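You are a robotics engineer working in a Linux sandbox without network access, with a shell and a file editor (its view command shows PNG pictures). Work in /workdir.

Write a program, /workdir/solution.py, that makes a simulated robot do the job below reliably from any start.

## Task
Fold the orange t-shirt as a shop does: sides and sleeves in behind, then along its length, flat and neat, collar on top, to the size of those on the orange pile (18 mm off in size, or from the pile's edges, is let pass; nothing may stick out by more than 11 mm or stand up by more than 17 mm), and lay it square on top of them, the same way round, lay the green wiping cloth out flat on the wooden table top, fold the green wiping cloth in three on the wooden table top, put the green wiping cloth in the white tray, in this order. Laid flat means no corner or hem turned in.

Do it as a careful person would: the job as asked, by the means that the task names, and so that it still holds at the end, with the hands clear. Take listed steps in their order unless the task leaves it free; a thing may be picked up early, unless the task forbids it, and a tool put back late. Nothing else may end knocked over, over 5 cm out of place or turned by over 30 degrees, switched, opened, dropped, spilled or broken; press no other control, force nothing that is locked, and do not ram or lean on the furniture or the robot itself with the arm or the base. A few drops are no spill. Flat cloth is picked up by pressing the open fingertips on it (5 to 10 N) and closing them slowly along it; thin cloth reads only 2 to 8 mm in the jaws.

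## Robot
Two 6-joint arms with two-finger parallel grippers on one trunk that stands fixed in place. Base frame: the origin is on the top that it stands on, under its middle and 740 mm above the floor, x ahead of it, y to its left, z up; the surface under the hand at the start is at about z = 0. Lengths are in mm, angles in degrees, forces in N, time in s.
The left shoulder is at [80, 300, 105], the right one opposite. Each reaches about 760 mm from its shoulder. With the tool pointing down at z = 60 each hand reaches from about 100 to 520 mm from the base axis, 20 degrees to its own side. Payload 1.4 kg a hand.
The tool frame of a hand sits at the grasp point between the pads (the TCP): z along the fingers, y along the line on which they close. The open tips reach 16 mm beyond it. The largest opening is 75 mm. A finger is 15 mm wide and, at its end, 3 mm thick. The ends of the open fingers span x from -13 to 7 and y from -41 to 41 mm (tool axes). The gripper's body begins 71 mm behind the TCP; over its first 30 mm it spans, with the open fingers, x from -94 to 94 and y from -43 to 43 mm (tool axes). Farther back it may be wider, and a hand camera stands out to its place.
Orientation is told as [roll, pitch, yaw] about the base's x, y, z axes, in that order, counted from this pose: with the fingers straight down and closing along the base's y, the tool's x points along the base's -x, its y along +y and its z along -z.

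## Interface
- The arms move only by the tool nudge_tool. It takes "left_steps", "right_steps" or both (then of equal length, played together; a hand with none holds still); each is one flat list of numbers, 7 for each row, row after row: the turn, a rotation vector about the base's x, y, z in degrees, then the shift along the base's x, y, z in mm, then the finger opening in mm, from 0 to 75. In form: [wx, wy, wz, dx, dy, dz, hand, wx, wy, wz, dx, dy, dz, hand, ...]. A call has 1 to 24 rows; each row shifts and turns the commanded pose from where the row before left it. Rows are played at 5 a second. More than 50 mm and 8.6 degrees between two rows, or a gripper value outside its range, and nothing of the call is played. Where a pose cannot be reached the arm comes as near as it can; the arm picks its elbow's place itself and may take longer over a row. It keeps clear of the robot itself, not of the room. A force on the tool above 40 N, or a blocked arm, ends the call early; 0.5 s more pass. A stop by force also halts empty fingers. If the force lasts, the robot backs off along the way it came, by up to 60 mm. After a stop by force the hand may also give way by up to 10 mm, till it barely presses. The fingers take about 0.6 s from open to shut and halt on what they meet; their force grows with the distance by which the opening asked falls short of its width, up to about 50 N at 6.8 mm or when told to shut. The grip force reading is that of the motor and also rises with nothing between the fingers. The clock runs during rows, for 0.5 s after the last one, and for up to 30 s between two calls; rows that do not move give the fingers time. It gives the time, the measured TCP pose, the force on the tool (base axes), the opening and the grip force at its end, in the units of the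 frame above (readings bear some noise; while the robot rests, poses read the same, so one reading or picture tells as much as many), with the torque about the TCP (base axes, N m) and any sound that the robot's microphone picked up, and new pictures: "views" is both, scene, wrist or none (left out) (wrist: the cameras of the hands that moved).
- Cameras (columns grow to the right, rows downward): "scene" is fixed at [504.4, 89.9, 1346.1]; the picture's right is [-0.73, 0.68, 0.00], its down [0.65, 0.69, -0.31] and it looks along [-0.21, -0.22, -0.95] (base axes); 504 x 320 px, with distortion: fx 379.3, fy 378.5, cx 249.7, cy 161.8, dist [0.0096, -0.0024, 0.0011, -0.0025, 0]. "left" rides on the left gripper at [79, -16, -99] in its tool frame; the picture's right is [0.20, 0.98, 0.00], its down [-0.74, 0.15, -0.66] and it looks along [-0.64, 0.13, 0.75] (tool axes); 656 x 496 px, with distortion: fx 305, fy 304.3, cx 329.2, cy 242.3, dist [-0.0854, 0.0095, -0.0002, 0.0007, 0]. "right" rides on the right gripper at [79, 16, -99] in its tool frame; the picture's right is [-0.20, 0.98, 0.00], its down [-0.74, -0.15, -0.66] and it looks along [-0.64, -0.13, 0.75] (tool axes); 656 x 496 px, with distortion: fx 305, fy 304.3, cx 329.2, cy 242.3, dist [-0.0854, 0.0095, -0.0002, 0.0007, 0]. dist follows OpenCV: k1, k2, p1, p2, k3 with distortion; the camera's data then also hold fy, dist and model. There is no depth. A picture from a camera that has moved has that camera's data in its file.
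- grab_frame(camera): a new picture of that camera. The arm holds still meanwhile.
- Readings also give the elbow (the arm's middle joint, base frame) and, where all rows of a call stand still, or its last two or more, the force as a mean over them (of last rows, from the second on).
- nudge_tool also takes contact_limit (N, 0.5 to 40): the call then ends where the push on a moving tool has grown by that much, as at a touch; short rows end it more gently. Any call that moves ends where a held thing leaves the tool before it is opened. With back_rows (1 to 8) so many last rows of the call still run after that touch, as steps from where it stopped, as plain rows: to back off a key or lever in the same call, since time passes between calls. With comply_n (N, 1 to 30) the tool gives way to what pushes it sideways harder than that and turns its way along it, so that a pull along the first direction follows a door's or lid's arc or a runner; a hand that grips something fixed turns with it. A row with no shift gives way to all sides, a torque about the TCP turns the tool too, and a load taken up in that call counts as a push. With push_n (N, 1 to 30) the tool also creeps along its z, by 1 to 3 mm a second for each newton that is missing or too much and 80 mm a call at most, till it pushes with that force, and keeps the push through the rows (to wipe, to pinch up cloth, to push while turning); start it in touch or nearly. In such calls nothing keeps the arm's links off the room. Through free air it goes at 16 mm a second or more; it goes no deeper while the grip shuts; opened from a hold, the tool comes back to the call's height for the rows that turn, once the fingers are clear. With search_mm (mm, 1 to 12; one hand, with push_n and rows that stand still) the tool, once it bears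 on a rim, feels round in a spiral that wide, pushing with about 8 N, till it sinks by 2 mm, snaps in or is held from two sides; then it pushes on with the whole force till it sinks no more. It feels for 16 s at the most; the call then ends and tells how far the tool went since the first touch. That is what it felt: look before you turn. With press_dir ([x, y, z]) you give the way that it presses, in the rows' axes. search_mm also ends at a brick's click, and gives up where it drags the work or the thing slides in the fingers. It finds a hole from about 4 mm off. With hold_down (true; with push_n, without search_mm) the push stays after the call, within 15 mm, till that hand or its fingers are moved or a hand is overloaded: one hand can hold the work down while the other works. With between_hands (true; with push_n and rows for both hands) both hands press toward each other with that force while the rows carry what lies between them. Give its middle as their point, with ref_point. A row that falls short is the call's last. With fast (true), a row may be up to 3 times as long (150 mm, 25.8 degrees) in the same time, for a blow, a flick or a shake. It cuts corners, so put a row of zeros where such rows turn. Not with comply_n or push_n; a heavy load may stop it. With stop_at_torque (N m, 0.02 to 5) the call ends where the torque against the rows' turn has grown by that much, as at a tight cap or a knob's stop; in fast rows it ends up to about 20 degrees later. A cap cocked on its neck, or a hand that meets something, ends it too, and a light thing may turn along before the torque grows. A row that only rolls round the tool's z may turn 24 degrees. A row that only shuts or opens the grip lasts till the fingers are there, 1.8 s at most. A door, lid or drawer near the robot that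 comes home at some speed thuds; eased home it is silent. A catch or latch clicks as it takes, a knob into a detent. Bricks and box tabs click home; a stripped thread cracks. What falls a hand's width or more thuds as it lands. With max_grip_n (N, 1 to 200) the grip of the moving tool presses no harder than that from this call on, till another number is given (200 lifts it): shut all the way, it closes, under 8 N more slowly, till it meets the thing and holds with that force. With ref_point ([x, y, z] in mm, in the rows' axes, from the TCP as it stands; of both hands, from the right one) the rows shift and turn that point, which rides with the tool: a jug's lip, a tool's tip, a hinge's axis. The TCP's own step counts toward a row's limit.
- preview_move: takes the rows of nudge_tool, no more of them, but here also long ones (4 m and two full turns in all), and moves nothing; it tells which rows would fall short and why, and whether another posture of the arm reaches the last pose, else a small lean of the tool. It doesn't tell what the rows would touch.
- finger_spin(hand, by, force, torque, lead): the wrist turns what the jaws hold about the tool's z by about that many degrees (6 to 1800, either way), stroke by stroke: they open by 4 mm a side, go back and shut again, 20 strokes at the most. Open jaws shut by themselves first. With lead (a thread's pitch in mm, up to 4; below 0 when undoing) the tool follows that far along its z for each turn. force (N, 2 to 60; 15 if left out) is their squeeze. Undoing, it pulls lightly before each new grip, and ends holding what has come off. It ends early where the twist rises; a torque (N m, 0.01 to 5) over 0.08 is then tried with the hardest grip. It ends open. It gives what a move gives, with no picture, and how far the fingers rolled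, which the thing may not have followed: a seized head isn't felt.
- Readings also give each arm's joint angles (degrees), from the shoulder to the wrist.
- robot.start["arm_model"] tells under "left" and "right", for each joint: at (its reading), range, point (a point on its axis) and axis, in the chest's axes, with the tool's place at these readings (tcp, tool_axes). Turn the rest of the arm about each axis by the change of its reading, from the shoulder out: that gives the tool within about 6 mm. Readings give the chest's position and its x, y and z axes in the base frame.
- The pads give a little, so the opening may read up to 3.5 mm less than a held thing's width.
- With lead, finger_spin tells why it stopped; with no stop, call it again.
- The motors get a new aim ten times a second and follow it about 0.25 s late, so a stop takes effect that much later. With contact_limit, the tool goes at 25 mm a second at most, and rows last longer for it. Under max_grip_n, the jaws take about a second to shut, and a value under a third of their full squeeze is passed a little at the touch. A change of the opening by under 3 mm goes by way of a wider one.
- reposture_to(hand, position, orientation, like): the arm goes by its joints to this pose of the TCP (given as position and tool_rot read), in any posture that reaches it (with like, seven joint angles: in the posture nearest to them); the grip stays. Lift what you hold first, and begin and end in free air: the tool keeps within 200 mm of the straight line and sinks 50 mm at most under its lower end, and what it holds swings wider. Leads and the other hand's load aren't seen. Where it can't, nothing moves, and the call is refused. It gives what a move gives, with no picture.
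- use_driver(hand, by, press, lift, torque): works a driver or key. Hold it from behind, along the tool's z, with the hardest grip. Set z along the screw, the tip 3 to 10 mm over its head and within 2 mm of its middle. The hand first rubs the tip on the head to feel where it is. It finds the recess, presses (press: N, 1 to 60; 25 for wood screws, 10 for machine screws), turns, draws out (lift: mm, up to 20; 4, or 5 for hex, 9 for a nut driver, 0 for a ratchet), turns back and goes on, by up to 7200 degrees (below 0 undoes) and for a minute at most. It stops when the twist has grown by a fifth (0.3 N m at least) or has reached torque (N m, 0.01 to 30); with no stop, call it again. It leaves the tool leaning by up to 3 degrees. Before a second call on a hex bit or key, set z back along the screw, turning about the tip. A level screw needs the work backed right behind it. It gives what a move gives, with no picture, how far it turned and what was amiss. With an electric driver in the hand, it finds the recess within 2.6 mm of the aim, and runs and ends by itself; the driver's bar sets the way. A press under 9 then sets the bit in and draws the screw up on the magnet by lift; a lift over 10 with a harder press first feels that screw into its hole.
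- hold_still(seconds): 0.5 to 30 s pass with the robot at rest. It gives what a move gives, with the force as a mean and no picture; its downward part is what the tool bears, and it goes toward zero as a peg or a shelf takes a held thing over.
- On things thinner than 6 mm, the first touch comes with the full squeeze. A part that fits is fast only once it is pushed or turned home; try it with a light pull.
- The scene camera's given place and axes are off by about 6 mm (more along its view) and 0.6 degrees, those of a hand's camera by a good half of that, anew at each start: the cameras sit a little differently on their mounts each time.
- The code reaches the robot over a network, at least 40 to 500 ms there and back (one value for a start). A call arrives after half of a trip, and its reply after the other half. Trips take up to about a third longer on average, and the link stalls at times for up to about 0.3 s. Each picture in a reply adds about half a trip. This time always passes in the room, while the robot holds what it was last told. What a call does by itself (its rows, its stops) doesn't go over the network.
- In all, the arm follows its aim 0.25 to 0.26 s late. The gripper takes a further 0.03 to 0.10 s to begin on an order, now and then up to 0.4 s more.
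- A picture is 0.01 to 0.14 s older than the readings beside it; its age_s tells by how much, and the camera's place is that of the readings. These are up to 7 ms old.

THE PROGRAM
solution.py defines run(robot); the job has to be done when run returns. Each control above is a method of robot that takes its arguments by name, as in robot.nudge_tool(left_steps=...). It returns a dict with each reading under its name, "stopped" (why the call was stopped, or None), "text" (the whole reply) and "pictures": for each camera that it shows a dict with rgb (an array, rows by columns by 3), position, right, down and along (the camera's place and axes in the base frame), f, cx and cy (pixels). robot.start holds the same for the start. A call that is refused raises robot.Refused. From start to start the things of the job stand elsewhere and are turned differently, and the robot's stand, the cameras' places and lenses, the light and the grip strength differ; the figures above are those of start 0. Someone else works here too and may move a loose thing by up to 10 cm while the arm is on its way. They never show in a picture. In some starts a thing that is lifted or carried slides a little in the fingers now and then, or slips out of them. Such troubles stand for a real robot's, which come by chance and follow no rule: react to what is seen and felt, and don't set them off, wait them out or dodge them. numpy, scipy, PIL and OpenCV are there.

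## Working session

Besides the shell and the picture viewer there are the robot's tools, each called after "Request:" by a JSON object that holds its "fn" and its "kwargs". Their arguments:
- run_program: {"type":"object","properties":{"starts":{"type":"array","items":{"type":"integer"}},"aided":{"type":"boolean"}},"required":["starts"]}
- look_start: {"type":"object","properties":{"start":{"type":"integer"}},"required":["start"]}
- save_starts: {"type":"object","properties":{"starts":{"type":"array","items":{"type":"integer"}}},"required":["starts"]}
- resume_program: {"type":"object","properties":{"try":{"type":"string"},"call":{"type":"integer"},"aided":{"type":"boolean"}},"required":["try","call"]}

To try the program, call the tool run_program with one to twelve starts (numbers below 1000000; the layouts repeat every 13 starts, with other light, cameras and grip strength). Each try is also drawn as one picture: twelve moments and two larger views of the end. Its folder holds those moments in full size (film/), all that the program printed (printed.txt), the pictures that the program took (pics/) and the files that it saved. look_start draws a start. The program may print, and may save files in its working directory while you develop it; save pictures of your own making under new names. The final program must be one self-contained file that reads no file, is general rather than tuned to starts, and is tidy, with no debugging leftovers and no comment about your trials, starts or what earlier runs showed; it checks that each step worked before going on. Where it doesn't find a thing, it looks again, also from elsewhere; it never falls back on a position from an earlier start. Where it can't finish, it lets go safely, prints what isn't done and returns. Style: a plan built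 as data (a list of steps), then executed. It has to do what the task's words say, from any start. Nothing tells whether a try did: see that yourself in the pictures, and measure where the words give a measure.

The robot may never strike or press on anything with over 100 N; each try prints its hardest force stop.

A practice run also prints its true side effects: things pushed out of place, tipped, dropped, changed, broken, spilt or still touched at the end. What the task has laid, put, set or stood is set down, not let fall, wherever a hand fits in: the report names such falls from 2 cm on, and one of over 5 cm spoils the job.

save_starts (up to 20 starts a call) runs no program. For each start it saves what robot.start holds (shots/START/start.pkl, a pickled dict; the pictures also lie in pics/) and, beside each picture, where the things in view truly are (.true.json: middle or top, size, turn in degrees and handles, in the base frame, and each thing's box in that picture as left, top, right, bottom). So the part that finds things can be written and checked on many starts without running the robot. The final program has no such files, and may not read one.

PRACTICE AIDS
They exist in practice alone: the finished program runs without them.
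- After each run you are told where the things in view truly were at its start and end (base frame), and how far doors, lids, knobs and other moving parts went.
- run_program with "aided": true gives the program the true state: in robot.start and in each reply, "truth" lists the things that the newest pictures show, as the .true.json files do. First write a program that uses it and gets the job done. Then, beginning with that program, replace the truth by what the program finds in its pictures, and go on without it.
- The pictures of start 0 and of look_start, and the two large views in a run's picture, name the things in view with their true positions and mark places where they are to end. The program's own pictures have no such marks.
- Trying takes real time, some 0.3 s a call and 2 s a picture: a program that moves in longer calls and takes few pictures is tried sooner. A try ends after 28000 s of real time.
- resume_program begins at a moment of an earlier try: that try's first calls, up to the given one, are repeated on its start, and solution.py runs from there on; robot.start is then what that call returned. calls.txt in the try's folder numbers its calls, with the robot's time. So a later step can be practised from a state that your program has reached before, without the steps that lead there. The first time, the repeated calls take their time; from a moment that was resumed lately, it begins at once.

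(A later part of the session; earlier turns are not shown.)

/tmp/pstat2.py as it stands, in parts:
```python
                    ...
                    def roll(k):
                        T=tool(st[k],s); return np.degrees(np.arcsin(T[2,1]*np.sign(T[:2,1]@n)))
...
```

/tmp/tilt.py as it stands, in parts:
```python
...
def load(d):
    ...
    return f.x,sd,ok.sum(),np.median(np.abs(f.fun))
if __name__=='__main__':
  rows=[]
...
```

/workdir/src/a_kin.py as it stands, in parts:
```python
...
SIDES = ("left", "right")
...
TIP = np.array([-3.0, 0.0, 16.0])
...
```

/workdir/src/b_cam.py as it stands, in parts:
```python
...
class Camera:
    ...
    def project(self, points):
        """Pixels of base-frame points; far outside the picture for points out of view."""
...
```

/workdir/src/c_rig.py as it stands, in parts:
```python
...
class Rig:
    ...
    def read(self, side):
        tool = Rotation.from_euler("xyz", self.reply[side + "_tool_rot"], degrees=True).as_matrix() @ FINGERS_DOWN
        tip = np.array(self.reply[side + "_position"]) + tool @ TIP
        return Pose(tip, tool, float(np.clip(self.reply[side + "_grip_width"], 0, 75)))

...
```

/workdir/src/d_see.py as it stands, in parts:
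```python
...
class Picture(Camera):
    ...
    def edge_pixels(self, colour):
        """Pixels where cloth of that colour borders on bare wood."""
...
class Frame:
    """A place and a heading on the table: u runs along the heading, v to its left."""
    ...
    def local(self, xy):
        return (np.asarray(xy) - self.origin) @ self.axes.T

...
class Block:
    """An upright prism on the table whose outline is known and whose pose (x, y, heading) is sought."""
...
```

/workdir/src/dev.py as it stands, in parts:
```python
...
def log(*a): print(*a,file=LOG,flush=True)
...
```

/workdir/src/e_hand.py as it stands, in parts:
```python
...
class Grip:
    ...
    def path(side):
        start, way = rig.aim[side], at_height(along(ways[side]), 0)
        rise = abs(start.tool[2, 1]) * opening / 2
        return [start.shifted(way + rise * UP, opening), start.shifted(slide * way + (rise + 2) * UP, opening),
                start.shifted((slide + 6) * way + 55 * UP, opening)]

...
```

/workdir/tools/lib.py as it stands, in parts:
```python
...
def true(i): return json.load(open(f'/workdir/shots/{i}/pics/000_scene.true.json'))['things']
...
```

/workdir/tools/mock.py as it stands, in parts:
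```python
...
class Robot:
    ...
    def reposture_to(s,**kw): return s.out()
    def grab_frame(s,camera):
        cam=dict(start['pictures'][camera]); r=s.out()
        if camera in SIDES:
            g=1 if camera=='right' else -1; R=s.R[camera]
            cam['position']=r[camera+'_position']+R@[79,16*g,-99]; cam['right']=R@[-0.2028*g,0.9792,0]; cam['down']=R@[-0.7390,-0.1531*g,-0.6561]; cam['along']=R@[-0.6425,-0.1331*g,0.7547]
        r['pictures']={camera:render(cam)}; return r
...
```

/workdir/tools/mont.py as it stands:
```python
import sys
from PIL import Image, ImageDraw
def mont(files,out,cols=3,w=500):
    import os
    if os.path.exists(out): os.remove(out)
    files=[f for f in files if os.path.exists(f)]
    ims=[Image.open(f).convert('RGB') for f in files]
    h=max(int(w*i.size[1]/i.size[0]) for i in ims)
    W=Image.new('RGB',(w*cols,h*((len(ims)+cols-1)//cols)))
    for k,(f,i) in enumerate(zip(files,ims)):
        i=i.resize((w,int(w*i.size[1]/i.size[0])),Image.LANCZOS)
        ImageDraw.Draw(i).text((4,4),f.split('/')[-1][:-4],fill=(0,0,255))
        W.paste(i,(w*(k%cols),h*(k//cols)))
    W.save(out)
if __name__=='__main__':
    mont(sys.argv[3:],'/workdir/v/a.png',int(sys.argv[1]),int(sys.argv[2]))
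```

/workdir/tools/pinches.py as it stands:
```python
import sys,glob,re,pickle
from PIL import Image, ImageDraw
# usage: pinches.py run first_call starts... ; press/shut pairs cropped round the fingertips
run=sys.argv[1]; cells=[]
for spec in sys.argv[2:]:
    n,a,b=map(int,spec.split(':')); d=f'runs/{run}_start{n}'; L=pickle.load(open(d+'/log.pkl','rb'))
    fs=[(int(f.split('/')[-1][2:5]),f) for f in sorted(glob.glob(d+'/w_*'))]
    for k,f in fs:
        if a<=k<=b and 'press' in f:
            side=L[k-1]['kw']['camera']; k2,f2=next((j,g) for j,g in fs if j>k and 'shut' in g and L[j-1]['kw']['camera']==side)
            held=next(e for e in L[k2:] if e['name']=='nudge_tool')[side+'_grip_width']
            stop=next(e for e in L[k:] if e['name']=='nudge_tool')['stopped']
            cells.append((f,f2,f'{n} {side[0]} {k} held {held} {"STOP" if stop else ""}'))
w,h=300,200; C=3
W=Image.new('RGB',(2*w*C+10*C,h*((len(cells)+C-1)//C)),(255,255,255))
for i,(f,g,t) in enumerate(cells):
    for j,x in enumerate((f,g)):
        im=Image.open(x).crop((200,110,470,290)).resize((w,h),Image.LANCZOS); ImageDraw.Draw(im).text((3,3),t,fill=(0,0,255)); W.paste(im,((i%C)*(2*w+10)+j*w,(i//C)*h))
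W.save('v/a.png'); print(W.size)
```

```bash
cd /workdir; for n in 1 2 3 5 7 10; do echo == $n; grep -E "TRUTH|packet|block|jaws|hem |SETBACK|MISS|first" runs/018_start$n/log.txt | tail -12 | cut -c1-210; done | cut -c1-200 | head -70; python3 tools/mont.py 4 480 $(ls runs/018_start{1,3,7,10}/w_*done.png)
```

```text
== 1
jaws {'left': array([30. , 80.3]), 'right': array([ 40.5, -73.7])} 0.48685329729627114 77.0246220905246
hem {'left': 11.746163522721417, 'right': -2.6900433222394327}
TRUTH 68 76.5 {'centre': [580.0, -143.0, 13.0], 'top_z': 47.0, 'own_corners': [[656.0, -39.0, 6.0], [698.0, -203.0, 7.0], [608.0, -101.0, 5.0], [636.0, -177.0, 16.0]], 'lies_open': 0.28, 'neck': [698.
packet [ 588.7 -149.1] 15.5 253 213
TRUTH 82 101.0 {'centre': [460.0, -174.0, 13.0], 'top_z': 45.0, 'own_corners': [[388.0, -285.0, 7.0], [339.0, -120.0, 6.0], [433.0, -220.0, 5.0], [401.0, -145.0, 15.0]], 'lies_open': 0.27, 'neck': [34
packet [ 450.2 -184.2] 20.3 246 209
block [516.8 176.3   9.8] [{'name': 'folded orange t-shirt', 'centre': [523.0, 164.0, 31.0], 'size': [215.0, 244.0, 21.0], 'yaw': 100.0, 'tilt': 0, 'foot_top_z': [21.0, 41.0]}]
MISS ['left', 'right']
MISS ['left']
jaws {'left': array([65.8, 75. ]), 'right': array([ 85.3, -75. ])} hang 199
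first -12.0
TRUTH 139 159.1 {'centre': [545.0, 160.0, 57.0], 'top_z': 81.0, 'own_corners': [[442.0, 99.0, 49.0], [453.0, 216.0, 43.0], [500.0, 162.0, 47.0], [549.0, 184.0, 53.0]], 'lies_open': 0.26, 'neck': [443.
== 2
TRUTH 44 52.6 {'centre': [438.0, -209.0, 7.0], 'top_z': 26.0, 'own_corners': [[647.0, -52.0, 7.0], [698.0, -225.0, 12.0], [304.0, -183.0, 20.0], [350.0, -319.0, 10.0]], 'lies_open': 0.52, 'neck': [224
TRUTH 45 52.6 {'centre': [438.0, -209.0, 7.0], 'top_z': 26.0, 'own_corners': [[647.0, -52.0, 7.0], [698.0, -225.0, 12.0], [304.0, -183.0, 20.0], [350.0, -319.0, 10.0]], 'lies_open': 0.52, 'neck': [224
jaws {'left': array([30. , 72.9]), 'right': array([ 40. , -69.6])} -0.07014997772578369 71.23371545355947
hem {'left': None, 'right': -25.186707735607456}
TRUTH 68 77.1 {'centre': [580.0, -151.0, 13.0], 'top_z': 46.0, 'own_corners': [[679.0, -54.0, 6.0], [700.0, -232.0, 11.0], [610.0, -121.0, 5.0], [621.0, -194.0, 14.0]], 'lies_open': 0.27, 'neck': [691
packet [ 575.1 -146.7] 7.7 243 212
TRUTH 82 101.3 {'centre': [454.0, -162.0, 13.0], 'top_z': 39.0, 'own_corners': [[369.0, -277.0, 6.0], [321.0, -101.0, 8.0], [427.0, -200.0, 5.0], [404.0, -129.0, 11.0]], 'lies_open': 0.27, 'neck': [35
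packet [ 436.7 -165.2] 16.2 241 158
block [562.  238.   -0.1] [{'name': 'folded orange t-shirt', 'centre': [573.0, 213.0, 31.0], 'size': [215.0, 244.0, 21.0], 'yaw': 93.0, 'tilt': 0, 'foot_top_z': [21.0, 41.0]}]
jaws {'left': array([83.2, 75. ]), 'right': array([ 86.7, -75. ])} hang 205
first 4.0
TRUTH 116 138.7 {'centre': [616.0, 219.0, 63.0], 'top_z': 115.0, 'own_corners': [[477.0, 176.0, 46.0], [504.0, 278.0, 46.0], [608.0, 187.0, 53.0], [583.0, 216.0, 58.0]], 'lies_open': 0.23, 'neck': [56
== 3
MISS ['left', 'right']
MISS ['right']
MISS ['right']
SETBACK the fingers shut on nothing
TRUTH 126 150.2 {'centre': [446.0, -203.0, 13.0], 'top_z': 34.0, 'own_corners': [[378.0, -306.0, 5.0], [333.0, -142.0, 6.0], [443.0, -194.0, 10.0], [392.0, -191.0, 18.0]], 'lies_open': 0.28, 'neck': [
packet [ 450.3 -195.7] 14.8 248 230
block [527.8 115.3  -1.4] [{'name': 'folded orange t-shirt', 'centre': [515.0, 91.0, 31.0], 'size': [215.0, 244.0, 21.0], 'yaw': 91.0, 'tilt': 0, 'foot_top_z': [21.0, 41.0]}]
MISS ['left', 'right']
MISS ['left', 'right']
jaws {'left': array([69.1, 75. ]), 'right': array([ 77.2, -75. ])} hang 197
first -12.0
TRUTH 186 208.2 {'centre': [528.0, 49.0, 44.0], 'top_z': 85.0, 'own_corners': [[496.0, -130.0, 6.0], [388.0, -21.0, 20.0], [609.0, 222.0, 1.0], [573.0, -48.0, 14.0]], 'lies_open': 0.39, 'neck': [422.0
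== 5
MISS ['left']
jaws {'left': array([33.8, 77.4]), 'right': array([ 34.5, -81.2])} 0.6780258894278433 79.32696693846717
hem {'left': 3.001890044926654, 'right': 2.0534334275791934}
TRUTH 76 91.7 {'centre': [569.0, -148.0, 13.0], 'top_z': 41.0, 'own_corners': [[643.0, -39.0, 8.0], [696.0, -213.0, 7.0], [583.0, -102.0, 5.0], [628.0, -165.0, 9.0]], 'lies_open': 0.29, 'neck': [685.0
packet [ 589.  -142.7] 20.0 251 222
TRUTH 90 117.3 {'centre': [449.0, -176.0, 12.0], 'top_z': 46.0, 'own_corners': [[355.0, -272.0, 7.0], [334.0, -92.0, 6.0], [427.0, -221.0, 5.0], [392.0, -151.0, 9.0]], 'lies_open': 0.28, 'neck': [327.
packet [ 452.3 -172.9] 10.7 243 227
block [560.3 173.5  11. ] [{'name': 'folded orange t-shirt', 'centre': [556.0, 151.0, 31.0], 'size': [215.0, 244.0, 21.0], 'yaw': 104.0, 'tilt': 0, 'foot_top_z': [21.0, 41.0]}]
MISS ['left']
jaws {'left': array([56.6, 75. ]), 'right': array([ 70.2, -75. ])} hang 185
first -12.0
TRUTH 133 167.5 {'centre': [582.0, 165.0, 54.0], 'top_z': 79.0, 'own_corners': [[487.0, 74.0, 49.0], [466.0, 232.0, 48.0], [585.0, 143.0, 47.0], [560.0, 187.0, 51.0]], 'lies_open': 0.28, 'neck': [467.
== 7
TRUTH 40 44.0 {'centre': [442.0, -253.0, 7.0], 'top_z': 29.0, 'own_corners': [[693.0, -158.0, 11.0], [688.0, -339.0, 16.0], [308.0, -201.0, 16.0], [324.0, -325.0, 14.0]], 'lies_open': 0.52, 'neck': [2
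TRUTH 44 53.2 {'centre': [431.0, -202.0, 7.0], 'top_z': 25.0, 'own_corners': [[633.0, -34.0, 6.0], [691.0, -199.0, 14.0], [290.0, -200.0, 16.0], [346.0, -311.0, 13.0]], 'lies_open': 0.53, 'neck': [222
TRUTH 45 53.2 {'centre': [431.0, -202.0, 7.0], 'top_z': 25.0, 'own_corners': [[633.0, -34.0, 6.0], [691.0, -199.0, 14.0], [290.0, -200.0, 16.0], [346.0, -311.0, 13.0]], 'lies_open': 0.53, 'neck': [222
jaws {'left': array([30. , 85.9]), 'right': array([ 41.2, -82.6])} -3.1118755114077814 84.26807063545914
hem {'left': -1.54417112456008, 'right': -12.934336204781829}
TRUTH 68 78.0 {'centre': [563.0, -153.0, 13.0], 'top_z': 44.0, 'own_corners': [[650.0, -35.0, 6.0], [696.0, -200.0, 13.0], [584.0, -143.0, 4.0], [596.0, -197.0, 25.0]], 'lies_open': 0.28, 'neck': [671
packet [ 573.5 -156.9] 13.2 246 166
SETBACK the packet has no straight fold
TRUTH 69 78.0 {'centre': [563.0, -153.0, 13.0], 'top_z': 44.0, 'own_corners': [[650.0, -35.0, 6.0], [696.0, -200.0, 13.0], [584.0, -143.0, 4.0], [596.0, -197.0, 25.0]], 'lies_open': 0.28, 'neck': [671
packet [ 573.4 -156.7] 12.9 246 165
SETBACK the packet has no straight fold
TRUTH 70 78.0 {'centre': [563.0, -153.0, 13.0], 'top_z': 44.0, 'own_corners': [[650.0, -35.0, 6.0], [696.0, -200.0, 13.0], [584.0, -143.0, 4.0], [596.0, -197.0, 25.0]], 'lies_open': 0.28, 'neck': [671
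== 10
MISS ['left', 'right']
MISS ['left', 'right']
MISS ['right']
SETBACK the fingers shut on nothingls: cannot access 'runs/018_start7/w_*done.png': No such file or directory
```

View /workdir/v/a.png

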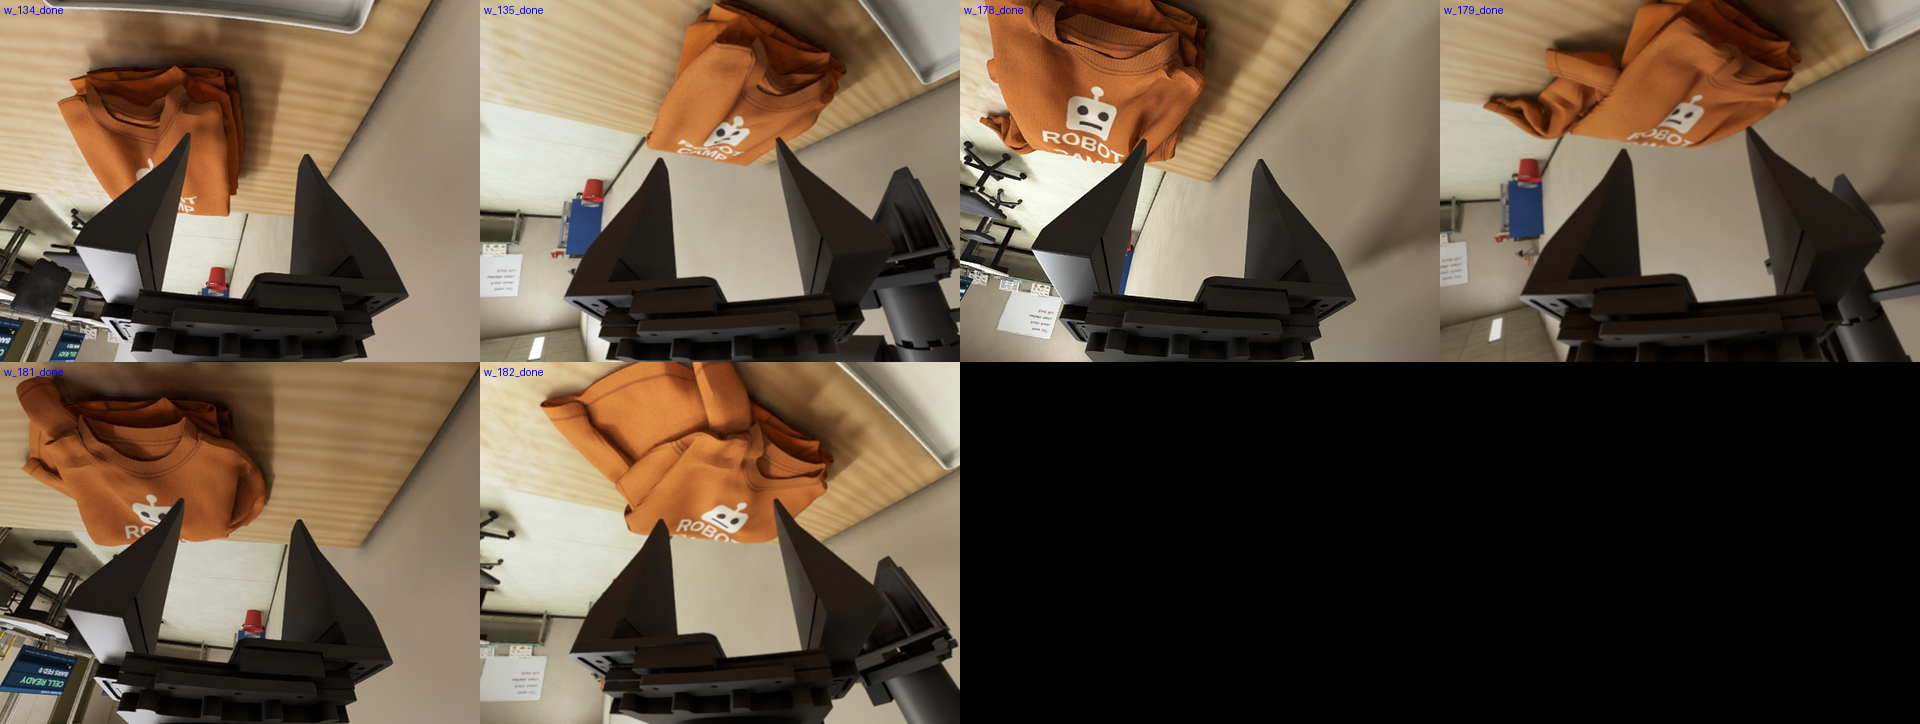

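```bash
cd /workdir; for n in 1 2 3 5 10; do echo == $n; awk '/STEP stack/{f=1} f' runs/018_start$n/log.txt | grep -E "STEP| held |carry|^edge" | sed -E 's/err\[[^]]*\] rot\[[^]]*\]//g; s/ +/ /g; s/ head.*//' | cut -c1-170; done
```

```text
== 1
STEP stack {} call 80
edge left [ 321.9 -151.7] [ 322.1 -151.6]
edge right [ 365.8 -295.4] [ 363.6 -296.2]
 98 held t=117.5 |l [ 319.6 -141.4 16.1] F[-0.4 -0.8 -0.1] w0.0 |r [ 385.1 -280.1 14. ] F[-0.8 0.2 0.6] w0.2 
edge left [ 322.1 -151.6] [ 321.3 -151.9]
edge right [ 363.6 -296.2] [ 363.4 -296.3]
110 held t=127.9 |l [ 329.1 -132. 14.9] F[ 0.2 -3. 1.4] w0.2 |r [ 393.8 -275.7 12. ] F[-1. -0.8 0.8] w4.2 
edge left [ 321.3 -151.9] [ 325. -150.6]
119 held t=137.7 |l [ 345. -127. 18.] F[-0.3 -1.3 1.2] w4.0 
120 carry t=140.5 |l [453.2 -84.2 258.7] F[ 0.9 -2.8 1.4] w3.5 |r [ 503.6 -233.8 269.1] F[-2.6 0.6 -2.2] w4.2 
124 carry t=144.6 |l [640.9 255.3 281.8] F[-2.6 -0.3 -2.8] w3.5 |r [643.3 123.3 270.3] F[-4.2 -3.9 -2.9] w4.1 
125 carry t=147.9 |l [443.1 222.8 65.8] F[3.4 0. 0.9] w3.5 |r [444. 90.2 58.3] F[2.7 1.9 0.5] w4.0 
126 carry t=148.7 |l [439.1 221. 65.5] F[2. 0.7 1.8] w3.5 |r [437.2 89.6 57.8] F[1.6 1.2 1. ] w4.0 
== 2
STEP stack {'scoop': 30, 'thickness': 9, 'bite': 34} call 80
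edge left [ 306.3 -124.9] [ 303.3 -125.8]
edge right [ 346.8 -269.3] [ 341.7 -270.8]
 98 held t=117.4 |l [ 327.1 -138.6 24.1] F[-0.2 -3.1 3.7] w6.7 |r [ 377. -266.9 5.6] F[-1.8 0.2 -1.5] w2.7 
 99 carry t=120.2 |l [ 443.9 -106.1 261.4] F[-0.6 0.2 -2. ] w6.0 |r [ 495.3 -232. 273.6] F[-2.1 0.6 -3.7] w2.7 
103 carry t=125.3 |l [685.5 265.5 255.7] F[-3.4 0.6 -2. ] w4.7 |r [688.7 150.2 270.9] F[3.5 2.7 0.6] w2.7 
104 carry t=128.7 |l [500.9 266.4 69.4] F[3.1 1.5 1.9] w4.7 |r [491.8 145.7 54.2] F[1.7 1.5 0. ] w2.4 
105 carry t=129.5 |l [502.9 267.2 83.8] F[4.8 2.3 3.1] w4.8 |r [485.2 145.4 49.3] F[-1.7 -2.3 -0.8] w2.4 
== 3
STEP stack {'bite': 24, 'thickness': 8, 'roll': 30} call 80
edge left [ 333.9 -150.7] [ 345.5 -147.7]
edge right [ 361.6 -298.5] [ 360.1 -299. ]
 98 held t=120.8 |l [ 323.5 -150.6 12.7] F[-0.9 1.3 -0.4] w0.0 |r [ 341.9 -299.1 10.6] F[-1. -0.4 0.4] w0.0 stopped in row 3 (right hand): the force on the tool passed it
edge left [ 345.5 -147.7] [ 342.4 -148.5]
edge right [ 360.1 -299. ] [ 360.2 -298.9]
110 held t=131.1 |l [ 337.3 -144.8 22.3] F[-0.8 0.4 0.9] w4.1 |r [ 322.4 -296.6 8.5] F[-2.2 0.1 4.5] w0.0 stopped in row 2 (right hand): the force on the tool passed its 
edge right [ 360.2 -298.9] [ 361.1 -298.7]
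119 held t=140.3 |r [ 372.4 -287.8 11.7] F[ 0.2 -0.2 0.4] w0.0 
STEP stack {'bite': 24, 'thickness': 8, 'roll': 30} call 122
edge left [ 324.5 -151.3] [ 336.5 -148.1]
edge right [ 364. -296.] [ 363.9 -296. ]
142 held t=165.1 |l [ 328.1 -150.7 20.3] F[ 0.5 -2.3 0.5] w0.0 |r [ 366.5 -290.1 12.1] F[0. 0.2 1.7] w0.1 
edge left [ 336.5 -148.1] [ 330.1 -149.8]
edge right [ 363.9 -296. ] [ 364.1 -296. ]
154 held t=175.2 |l [ 329.9 -147.1 19.6] F[0.1 0.8 0.2] w0.2 |r [ 371.5 -287.7 10.9] F[ 1. -0.5 0.8] w0.0 
edge left [ 330.1 -149.8] [ 331.5 -149.4]
edge right [ 364.1 -296. ] [ 361.9 -296.5]
166 held t=185.7 |l [ 332.1 -142.7 20.8] F[ 0. -0.5 0.2] w2.6 |r [ 380. -286.3 13.5] F[-0.5 -0.4 2.8] w2.8 
167 carry t=188.6 |l [ 448.8 -109.7 260.9] F[ 0.9 -1.8 2. ] w2.6 |r [ 487. -256.1 263.5] F[-2.9 0.3 -3.8] w2.8 
171 carry t=193.2 |l [644.1 181.1 273.6] F[-3.8 0.6 -1.9] w2.6 |r [629.6 31.1 272.1] F[-4. -2.4 -2.9] w3.0 
172 carry t=196.5 |l [441.8 187.6 56.2] F[ 2. -0.3 -0.2] w2.6 |r [433.4 43.3 60.9] F[2.8 1.3 1.9] w2.7 
173 carry t=197.3 |l [441.8 186.5 56.5] F[ 1.5 0.6 -0.7] w2.6 |r [428.5 43.8 60.2] F[2.4 2.4 1. ] w2.7 
== 5
STEP stack {'bite': 36, 'outside': 14, 'thickness': 11, 'release': (45, 45)} call 88
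edge left [ 336.9 -118.3] [ 334.7 -118.7]
edge right [ 364.2 -265.8] [ 361.9 -266.3]
106 held t=135.6 |l [ 331.1 -114.7 9.8] F[ 0.8 -0.5 -0.6] w0.0 |r [ 382.1 -258.2 20.6] F[-0.9 0.3 2.2] w6.0 
edge left [ 334.7 -118.7] [ 342.5 -117.3]
115 held t=145.7 |l [ 345.4 -120.2 12.7] F[-1. -0.7 0.7] w6.1 
116 carry t=148.3 |l [456.1 -97.6 251.3] F[ 0.1 0.4 -0.5] w6.0 |r [ 481.3 -237.8 255.9] F[-1.8 -0.5 -2.4] w6.0 
120 carry t=153.1 |l [662.7 253.1 266.6] F[-3.4 0.6 -1.4] w6.0 |r [680.4 126.5 255.4] F[-3.7 -3.8 -2.4] w4.1 
121 carry t=156.4 |l [480.7 218.1 61. ] F[1.1 0.7 2.1] w6.0 |r [500.4 92.2 70. ] F[3.8 3.5 1.8] w4.4 
122 carry t=157.2 |l [472.9 216.5 59.9] F[ 3.3 -0.2 0.9] w6.0 |r [488.7 88.5 70.3] F[3.5 2.4 1.6] w4.4 
== 10
STEP stack {'apart': 136, 'drop': 22, 'release': (45, 25)} call 80
edge left [ 334.1 -128.4] [ 334. -128.4]
edge right [ 376.8 -257.5] [ 378.2 -257.1]
 98 held t=133.3 |l [ 327.9 -124.4 16.3] F[-1. 2.5 1.6] w0.0 |r [ 378.6 -268.5 10.6] F[ 1.6 0.2 -0.9] w0.0 
edge left [ 334. -128.4] [ 340.4 -126.4]
edge right [ 378.2 -257.1] [ 373.6 -258.6]
110 held t=145.4 |l [ 337. -122.3 18. ] F[-0.6 0. 1.2] w0.0 |r [ 375.1 -268.9 9.3] F[ 1.3 0.1 -0.1] w0.2 
edge left [ 340.4 -126.4] [ 348.8 -123.7]
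edge right [ 373.6 -258.6] [ 370.3 -259.6]
122 held t=157.3 |l [ 352.6 -112. 16.6] F[-1.4 1.3 0.2] w4.8 |r [ 376.1 -267.5 11.8] F[ 1.2 -1.1 0.6] w0.0 
STEP stack {'apart': 136, 'drop': 22, 'release': (45, 25)} call 125
edge left [340. -88.3] [364.1 -86.2]
edge right [ 353.8 -223.6] [ 358.6 -223.2]
145 held t=186.0 |l [352.3 -91.2 13.9] F[ 1. -2.1 2.4] w3.0 |r [ 359.8 -238.5 11.6] F[-0.1 0.8 0.6] w0.3 
edge right [ 358.6 -223.2] [ 355.1 -223.5]
154 held t=196.0 |r [ 363.9 -237.8 8.8] F[-0.5 -0.8 0.6] w0.2 
edge right [ 355.1 -223.5] [ 356. -223.4]
163 held t=206.4 |r [ 378.5 -234.9 13.9] F[-1.2 -0.4 0.5] w4.5 
164 carry t=209.4 |l [464.8 -82.7 251.4] F[-2.7 2.1 -3.1] w2.8 |r [ 480.3 -229.8 255.2] F[-1.5 -0.3 -3.1] w4.5 
168 carry t=214.9 |l [680.8 305. 265.5] F[-4.5 -0.3 -2.9] w2.8 |r [673.2 166. 259.4] F[-3.1 -3.7 -2. ] w4.2 
169 carry t=218.3 |l [485.8 304.8 66.3] F[2.7 0. 0.3] w2.8 |r [478.8 163.6 64.9] F[3.1 3.4 1.4] w2.8 
170 carry t=219.2 |l [484.7 303.8 65.9] F[1.8 0.2 0. ] w2.8 |r [470.2 162.8 63.2] F[1.3 1. 0.6] w2.8 
```

```bash
cd /workdir; python3 tools/pinches.py 018 2:83:120 5:100:125 1:100:125
```

```text
(1830, 600)
```

View /workdir/v/a.png

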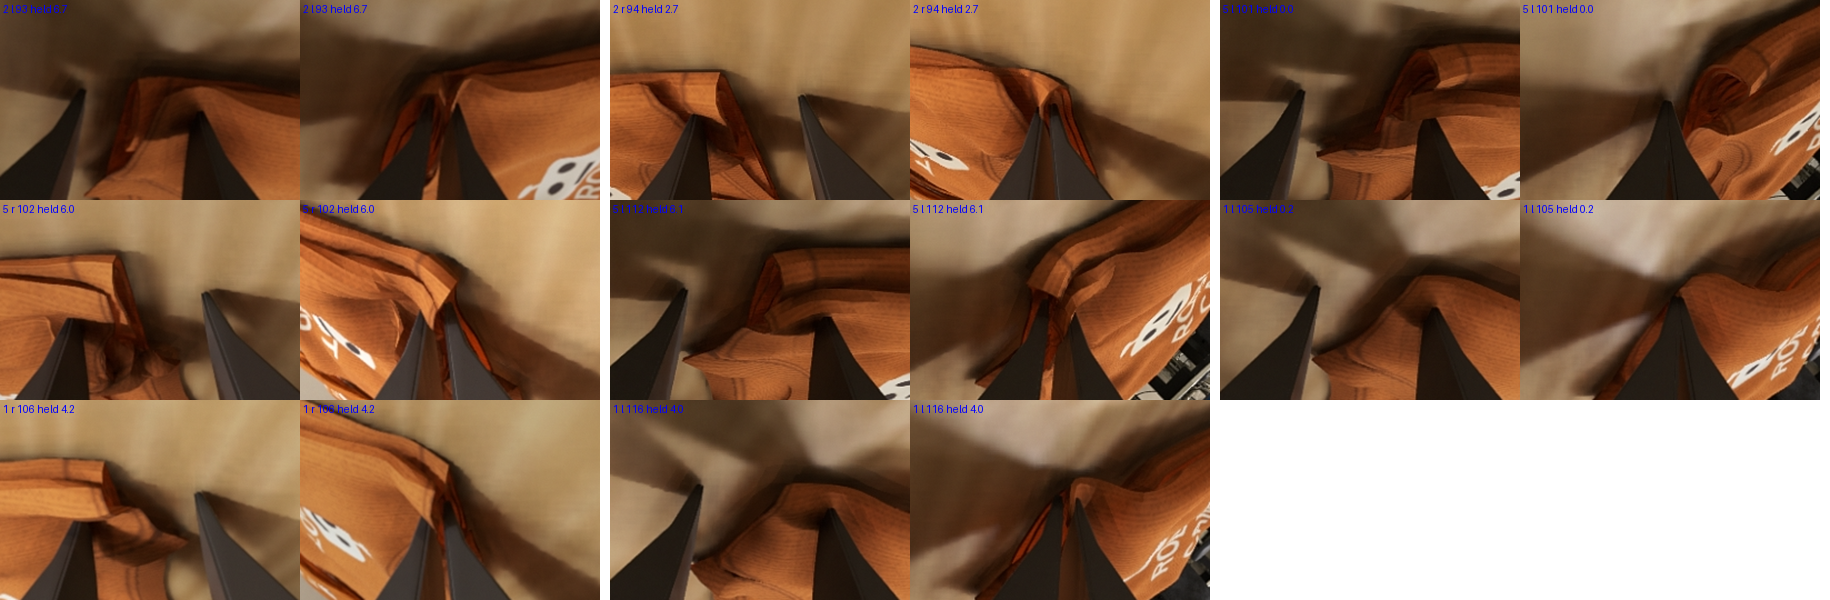

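```bash
cd /workdir; cat > /tmp/drift.py <<'E'
import re,sys,glob,pickle,numpy as np
from scipy.spatial.transform import Rotation
FD=np.diag([-1.,1,-1]); TIP=np.array([-3,0,16.])
def tool(e,s): return Rotation.from_euler('xyz',e[s+'_tool_rot'],degrees=True).as_matrix()@FD
rows=[]
for run in sys.argv[1:]:
  for d in sorted(glob.glob(f'runs/{run}_start*')):
    L=open(d+'/log.txt').read().splitlines(); P=pickle.load(open(d+'/log.pkl','rb'))
    edge={};st={};step='green'
    for l in L:
        if l.startswith('STEP'): step=l.split()[1]
        if l.startswith('green'): step='green'
        if l.startswith('edge'): edge[l.split()[1]]=l
        m=re.match(r" *(\d+) (above|press|shut|held)",l)
        if m:
            st[m[2]]=P[int(m[1])-1]
            if m[2]=='held':
                for s in ('left','right'):
                    if '|'+s[0] not in l: continue
                    e=edge[s]; nrm=np.radians(float(e.split('normal')[1].split()[0])); n=np.array([np.cos(nrm),np.sin(nrm)])
                    def inner(k):
                        T=tool(st[k],s); y=T[:,1]*np.sign(T[:2,1]@n); return (np.array(st[k][s+'_position'])+T@TIP-y*st[k][s+'_grip_width']/2)[:2]@n
                    if 'None' in e.split('head')[0] or st['shut']['stopped'] or st['press']['stopped']: continue
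                    rows.append((run,step,s[0],st['held'][s+'_grip_width'],inner('shut')-inner('press'),st['press'][s+'_grip_width'],np.array(st['shut'][s+'_force'][:2])@n,st['shut'][s+'_force'][2]))
for run in sys.argv[1:]:
  for step in sorted({r[1] for r in rows}):
    for s in 'lr':
        R=sorted([r for r in rows if r[:3]==(run,step,s)],key=lambda r:r[4])
        if R: print(run,step,s,'Fn %.1f Fz %.1f'%tuple(np.median([r[6:8] for r in R],0)),' '.join(f"{r[4]:.0f}{'X' if r[3]<.6 else ''}" for r in R))
E
python3 /tmp/drift.py 016 018
```

```text
016 fold_length l Fn 3.8 Fz 4.1 1 4
016 fold_length r Fn 1.6 Fz 4.7 1 2 4 4 5
016 fold_side r Fn 3.0 Fz 5.7 6 7 7 7 8 8 8 8 8 8 9 10
016 green l Fn 2.9 Fz 7.3 3 3X 5X 6 6X 7X 7 7 7 7X 8X 8X 8 8 8 8 9 9 9X 9 9 10 10 10 10X 10X 10X 10 10 10X 10X 11 11X 11X 11 11X 11X 12X 12X 12X 12 12X 12 12X 13 14X 14 16X 20
016 green r Fn 2.5 Fz 7.2 2 2 3X 3 3 4 4 4 4 5 5 5 5 5 6 6 6 6 6 6 6 7 7 7 8 8 8X 8 8 9 9 9 9 9 9 9 9 9X 10 10 10 10 11 12 13 14 16
016 stack l Fn 2.4 Fz 7.1 3X 3 4 5X 5X 6X 6X 7 9X 9X 11X 12X 16X 18X 18X
016 stack r Fn 1.5 Fz 6.7 3 3 4 5 6 6 7
016 turn_round r Fn 3.5 Fz 3.5 6 6 7 7 10 10
018 fold_length l Fn 4.4 Fz 5.7 16X
018 fold_length r Fn 2.0 Fz 4.8 -1 0 3 4 4 4
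018 fold_side r Fn 3.1 Fz 6.8 5 7 8 8 9 9 10 10 10 10 10 11
018 green l Fn 3.9 Fz 8.2 3 3 7 8 10 10X 11 11 12X 13X 13 13 13 14 14 15 15 15 16X 16 16 16 16 16X 16 17X 18 18X 19X 20X 20X 20 20 20 20 20 20 21X 21X 22
018 green r Fn 3.0 Fz 7.5 3X 4 4 4 4 5 5 5 5 5 5 6 6 6 6 6 6 6 6 7 7 7 7 7 8 8 8 8 8 9 9 9X 9 10 10 11X 11 11 11X 11 11 12 12 12 12 13X 13 13 13 13X 13 13 14X 14 14 15X 15 15 15X 15 16 16 16X 16X 16 16 17X 17 17X 18 18 18X 19 21X 22X 23
018 stack l Fn 2.5 Fz 7.9 -3 2X 5 9 24X
018 stack r Fn 3.0 Fz 9.1 -8 -7 -1 2
018 turn_round r Fn 2.0 Fz 6.5 5 5 7 8 9
```

```bash
cd /workdir; cat > /tmp/surv.py <<'E'
import sys; sys.path.insert(0,'/tmp')
from tilt import *
def surveys(d):
    P,pic=load(d); L=open(d+'/log.txt').read().splitlines(); out=[]
    for i,l in enumerate(L):
        m=re.match(r" *(\d+) survey",l)
        if m:
            n=int(m[1]); T=[t for e in P for t in e.get('truth',[]) or [] if t['name'].startswith('folded') and e['n']<=n+2]
            top=[t for t in T if t['centre'][2]>22][-1]; low=[t for t in T if t['centre'][2]<22]
            ks=[e['n'] for e in P[n:n+4] if e['name']=='grab_frame'][:2]
            out.append((dict(zip(SIDES,map(pic,ks))),top,low[-1] if low else None)); break
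    return out
if __name__=='__main__':
    ims=[]
    for d in sys.argv[1:]:
        for pics,top,low in surveys(d):
            for s,p in pics.items():
                im=p.rgb.copy(); B=Block('orange',((122, 88), (100, 96), (50, 103), (-10, 107), (-75, 108), (-102, 98), (-120, 84)),6,33)
                for t,z,col in((top,33,(0,0,255)),(low,10,(0,255,0))):
                    if t:
                        F=Frame(t['centre'][:2],t['yaw']-90); xy=F.origin+B.shape@F.axes; xy=np.vstack([np.linspace(a,b,6) for a,b in zip(xy,np.roll(xy,-1,0))])
                        q=p.project(np.column_stack([xy,np.full(len(xy),z)])); cv2.polylines(im,[q[q[:,0]>-999].astype(np.int32)],True,col,1)
                e=p.edge_pixels('orange').astype(int); im[e[:,1],e[:,0]]=(255,255,0); ims.append(cv2.resize(im,(480,363),interpolation=cv2.INTER_AREA))
            print(d,top['centre'],top['yaw'],low and (Frame(top['centre'][:2],top['yaw']-90).local(low['centre'][:2]).round(),low['yaw']-top['yaw']))
    ims+=[0*ims[0]]*(-len(ims)%4); Image.fromarray(np.vstack([np.hstack(ims[k:k+4]) for k in range(0,len(ims),4)])).save('/workdir/v/a.png')
E
python3 /tmp/surv.py runs/018_start{1,2,3,5}; python3 - <<'E'
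import json,numpy as np
for n in range(26):
    T=[t for f in ('scene','left','right') for t in json.load(open(f'/workdir/shots/{n}/pics/000_{f}.true.json'))['things'] if t['name'].startswith('folded')]
    a=[t for t in T if t['centre'][2]>22][0]; b=[t for t in T if t['centre'][2]<22]
    if b:
        h=np.radians(a['yaw']-90); d=np.array(b[0]['centre'][:2])-a['centre'][:2]; print(n,(round(d@[np.cos(h),np.sin(h)]),round(d@[-np.sin(h),np.cos(h)]),b[0]['yaw']-a['yaw']),end='; ')
E
```

```text
runs/018_start1 [523.0, 164.0, 31.0] 100.0 (array([-3.,  2.]), -3.0)
runs/018_start2 [573.0, 213.0, 31.0] 93.0 (array([0., 6.]), -2.0)
runs/018_start3 [515.0, 91.0, 31.0] 91.0 (array([2., 8.]), -3.0)
runs/018_start5 [556.0, 151.0, 31.0] 104.0 (array([-1.,  2.]), -3.0)
0 (1, 14, -3.0); 1 (-3, 2, -3.0); 2 (0, 6, -2.0); 3 (3, 8, -2.0); 4 (0, 6, -3.0); 5 (-1, 2, -3.0); 6 (1, 11, -2.0); 7 (-1, 6, -3.0); 8 (2, 8, -2.0); 9 (-3, 2, -2.0); 10 (-1, 4, -3.0); 11 (-1, 6, -2.0); 12 (0, 7, -2.0); 13 (1, 14, -3.0); 14 (-3, 2, -3.0); 15 (0, 6, -2.0); 16 (3, 8, -2.0); 17 (0, 6, -3.0); 18 (-1, 2, -3.0); 19 (1, 11, -2.0); 20 (-1, 6, -3.0); 21 (2, 8, -2.0); 22 (-3, 2, -2.0); 23 (-1, 4, -3.0); 24 (-1, 6, -2.0); 25 (0, 7, -2.0); 
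```

View /workdir/v/a.png

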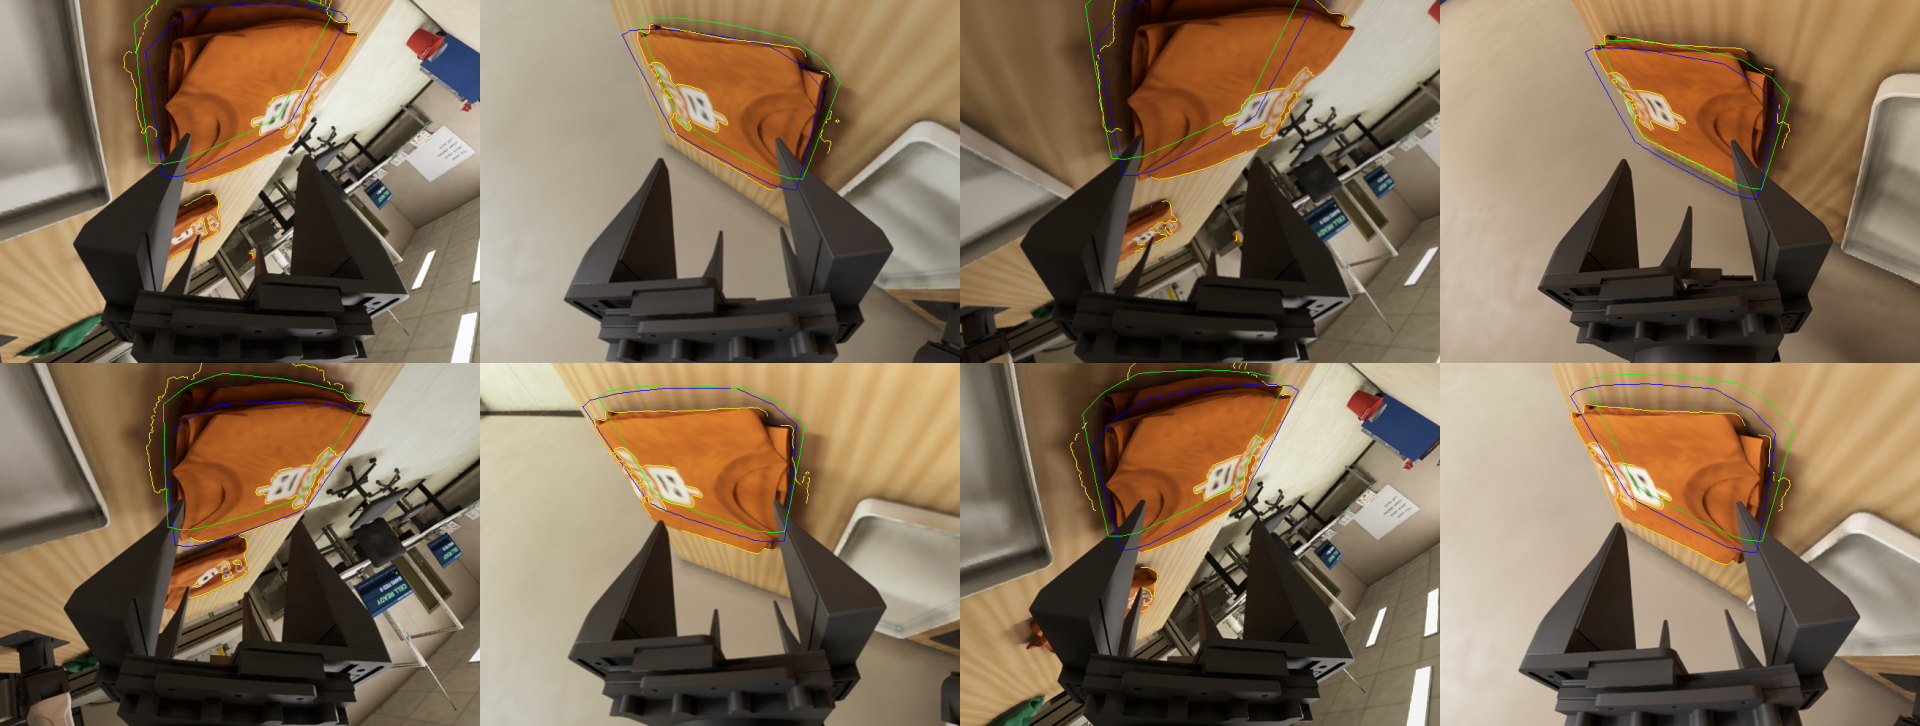

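```bash
cd /workdir; cat > /tmp/col.py <<'E'
from surv import *
ims=[]
for d in sys.argv[1:]:
    for pics,top,low in surveys(d):
        p=pics['left']; split=(p.red-p.score['orange'])[p.yellow>.9].min()
        o=p.score['orange']>0; print(d,'split',round(float(split),2),'cloth red',np.percentile(p.red[o],[5,25,50,75]).round(2),'yellow',np.percentile(p.yellow[o],[5,25,50,75]).round(2),'wood',np.percentile(p.red[p.wood&(p.yellow>.25)],[25,50,75,95]).round(2))
        r=90; print(' row',[(int(c),round(float(p.red[r,c]),2),round(float(p.yellow[r,c]),2),int(p.bright[r,c])) for c in range(150,300,10)])
        ims+=[p.rgb[:330,100:540],cv2.applyColorMap(np.clip(p.red*230,0,255).astype(np.uint8),cv2.COLORMAP_JET)[:330,100:540,::-1]]
Image.fromarray(np.vstack([np.hstack(ims[k:k+4]) for k in range(0,len(ims),4)])).save('/workdir/v/a.png')
E
cd /tmp; python3 col.py /workdir/runs/018_start{1,2,3,5}
```

```text
/workdir/runs/018_start1 split 0.38 cloth red [0.42 0.55 0.6  0.66] yellow [0.49 0.73 0.84 0.86] wood [0.16 0.19 0.24 0.35]
 row [(150, 0.27, 0.36, 129), (160, 0.34, 0.45, 105), (170, 0.39, 0.49, 89), (180, 0.41, 0.5, 84), (190, 0.43, 0.49, 82), (200, 0.5, 0.55, 79), (210, 0.52, 0.62, 54), (220, 0.53, 0.6, 43), (230, 1.18, 0.93, 46), (240, 0.74, 0.89, 89), (250, 1.0, 1.47, 75), (260, 0.89, 1.4, 68), (270, 0.61, 0.82, 177), (280, 0.61, 0.84, 174), (290, 0.6, 0.87, 185)]
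/workdir/runs/018_start2 split 0.42 cloth red [0.47 0.59 0.63 0.68] yellow [0.51 0.82 0.88 0.9 ] wood [0.19 0.23 0.26 0.36]
 row [(150, 0.29, 0.42, 106), (160, 0.33, 0.45, 90), (170, 0.34, 0.44, 84), (180, 0.37, 0.47, 71), (190, 0.44, 0.48, 63), (200, 0.47, 0.53, 60), (210, 0.45, 0.48, 57), (220, 0.52, 0.56, 36), (230, 0.83, 0.52, 24), (240, 0.78, 0.97, 77), (250, 0.83, 0.89, 48), (260, 0.84, 1.13, 70), (270, 0.65, 0.85, 136), (280, 0.64, 0.9, 147), (290, 0.63, 0.88, 149)]
/workdir/runs/018_start3 split 0.4 cloth red [0.43 0.55 0.61 0.68] yellow [0.5  0.67 0.87 0.9 ] wood [0.17 0.21 0.24 0.36]
 row [(150, 0.2, 0.38, 146), (160, 0.23, 0.39, 140), (170, 0.31, 0.47, 117), (180, 0.33, 0.48, 98), (190, 0.35, 0.43, 83), (200, 0.38, 0.42, 78), (210, 0.43, 0.47, 71), (220, 0.45, 0.52, 64), (230, 0.47, 0.64, 43), (240, 0.6, 0.71, 28), (250, 0.8, 0.96, 67), (260, 0.67, 0.81, 131), (270, 0.82, 1.01, 76), (280, 0.66, 0.74, 100), (290, 0.64, 0.91, 154)]
/workdir/runs/018_start5 split 0.4 cloth red [0.42 0.6  0.63 0.69] yellow [0.52 0.72 0.86 0.88] wood [0.18 0.21 0.25 0.37]
 row [(150, 0.36, 0.43, 77), (160, 0.39, 0.5, 65), (170, 0.42, 0.55, 62), (180, 0.42, 0.57, 52), (190, 0.47, 0.61, 32), (200, 0.82, 0.96, 50), (210, 0.87, 0.93, 63), (220, 0.77, 0.94, 113), (230, 0.86, 1.11, 61), (240, 0.63, 0.68, 87), (250, 0.65, 0.86, 159), (260, 0.64, 0.86, 164), (270, 0.64, 0.88, 172), (280, 0.62, 0.89, 180), (290, 0.61, 0.89, 178)]
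```

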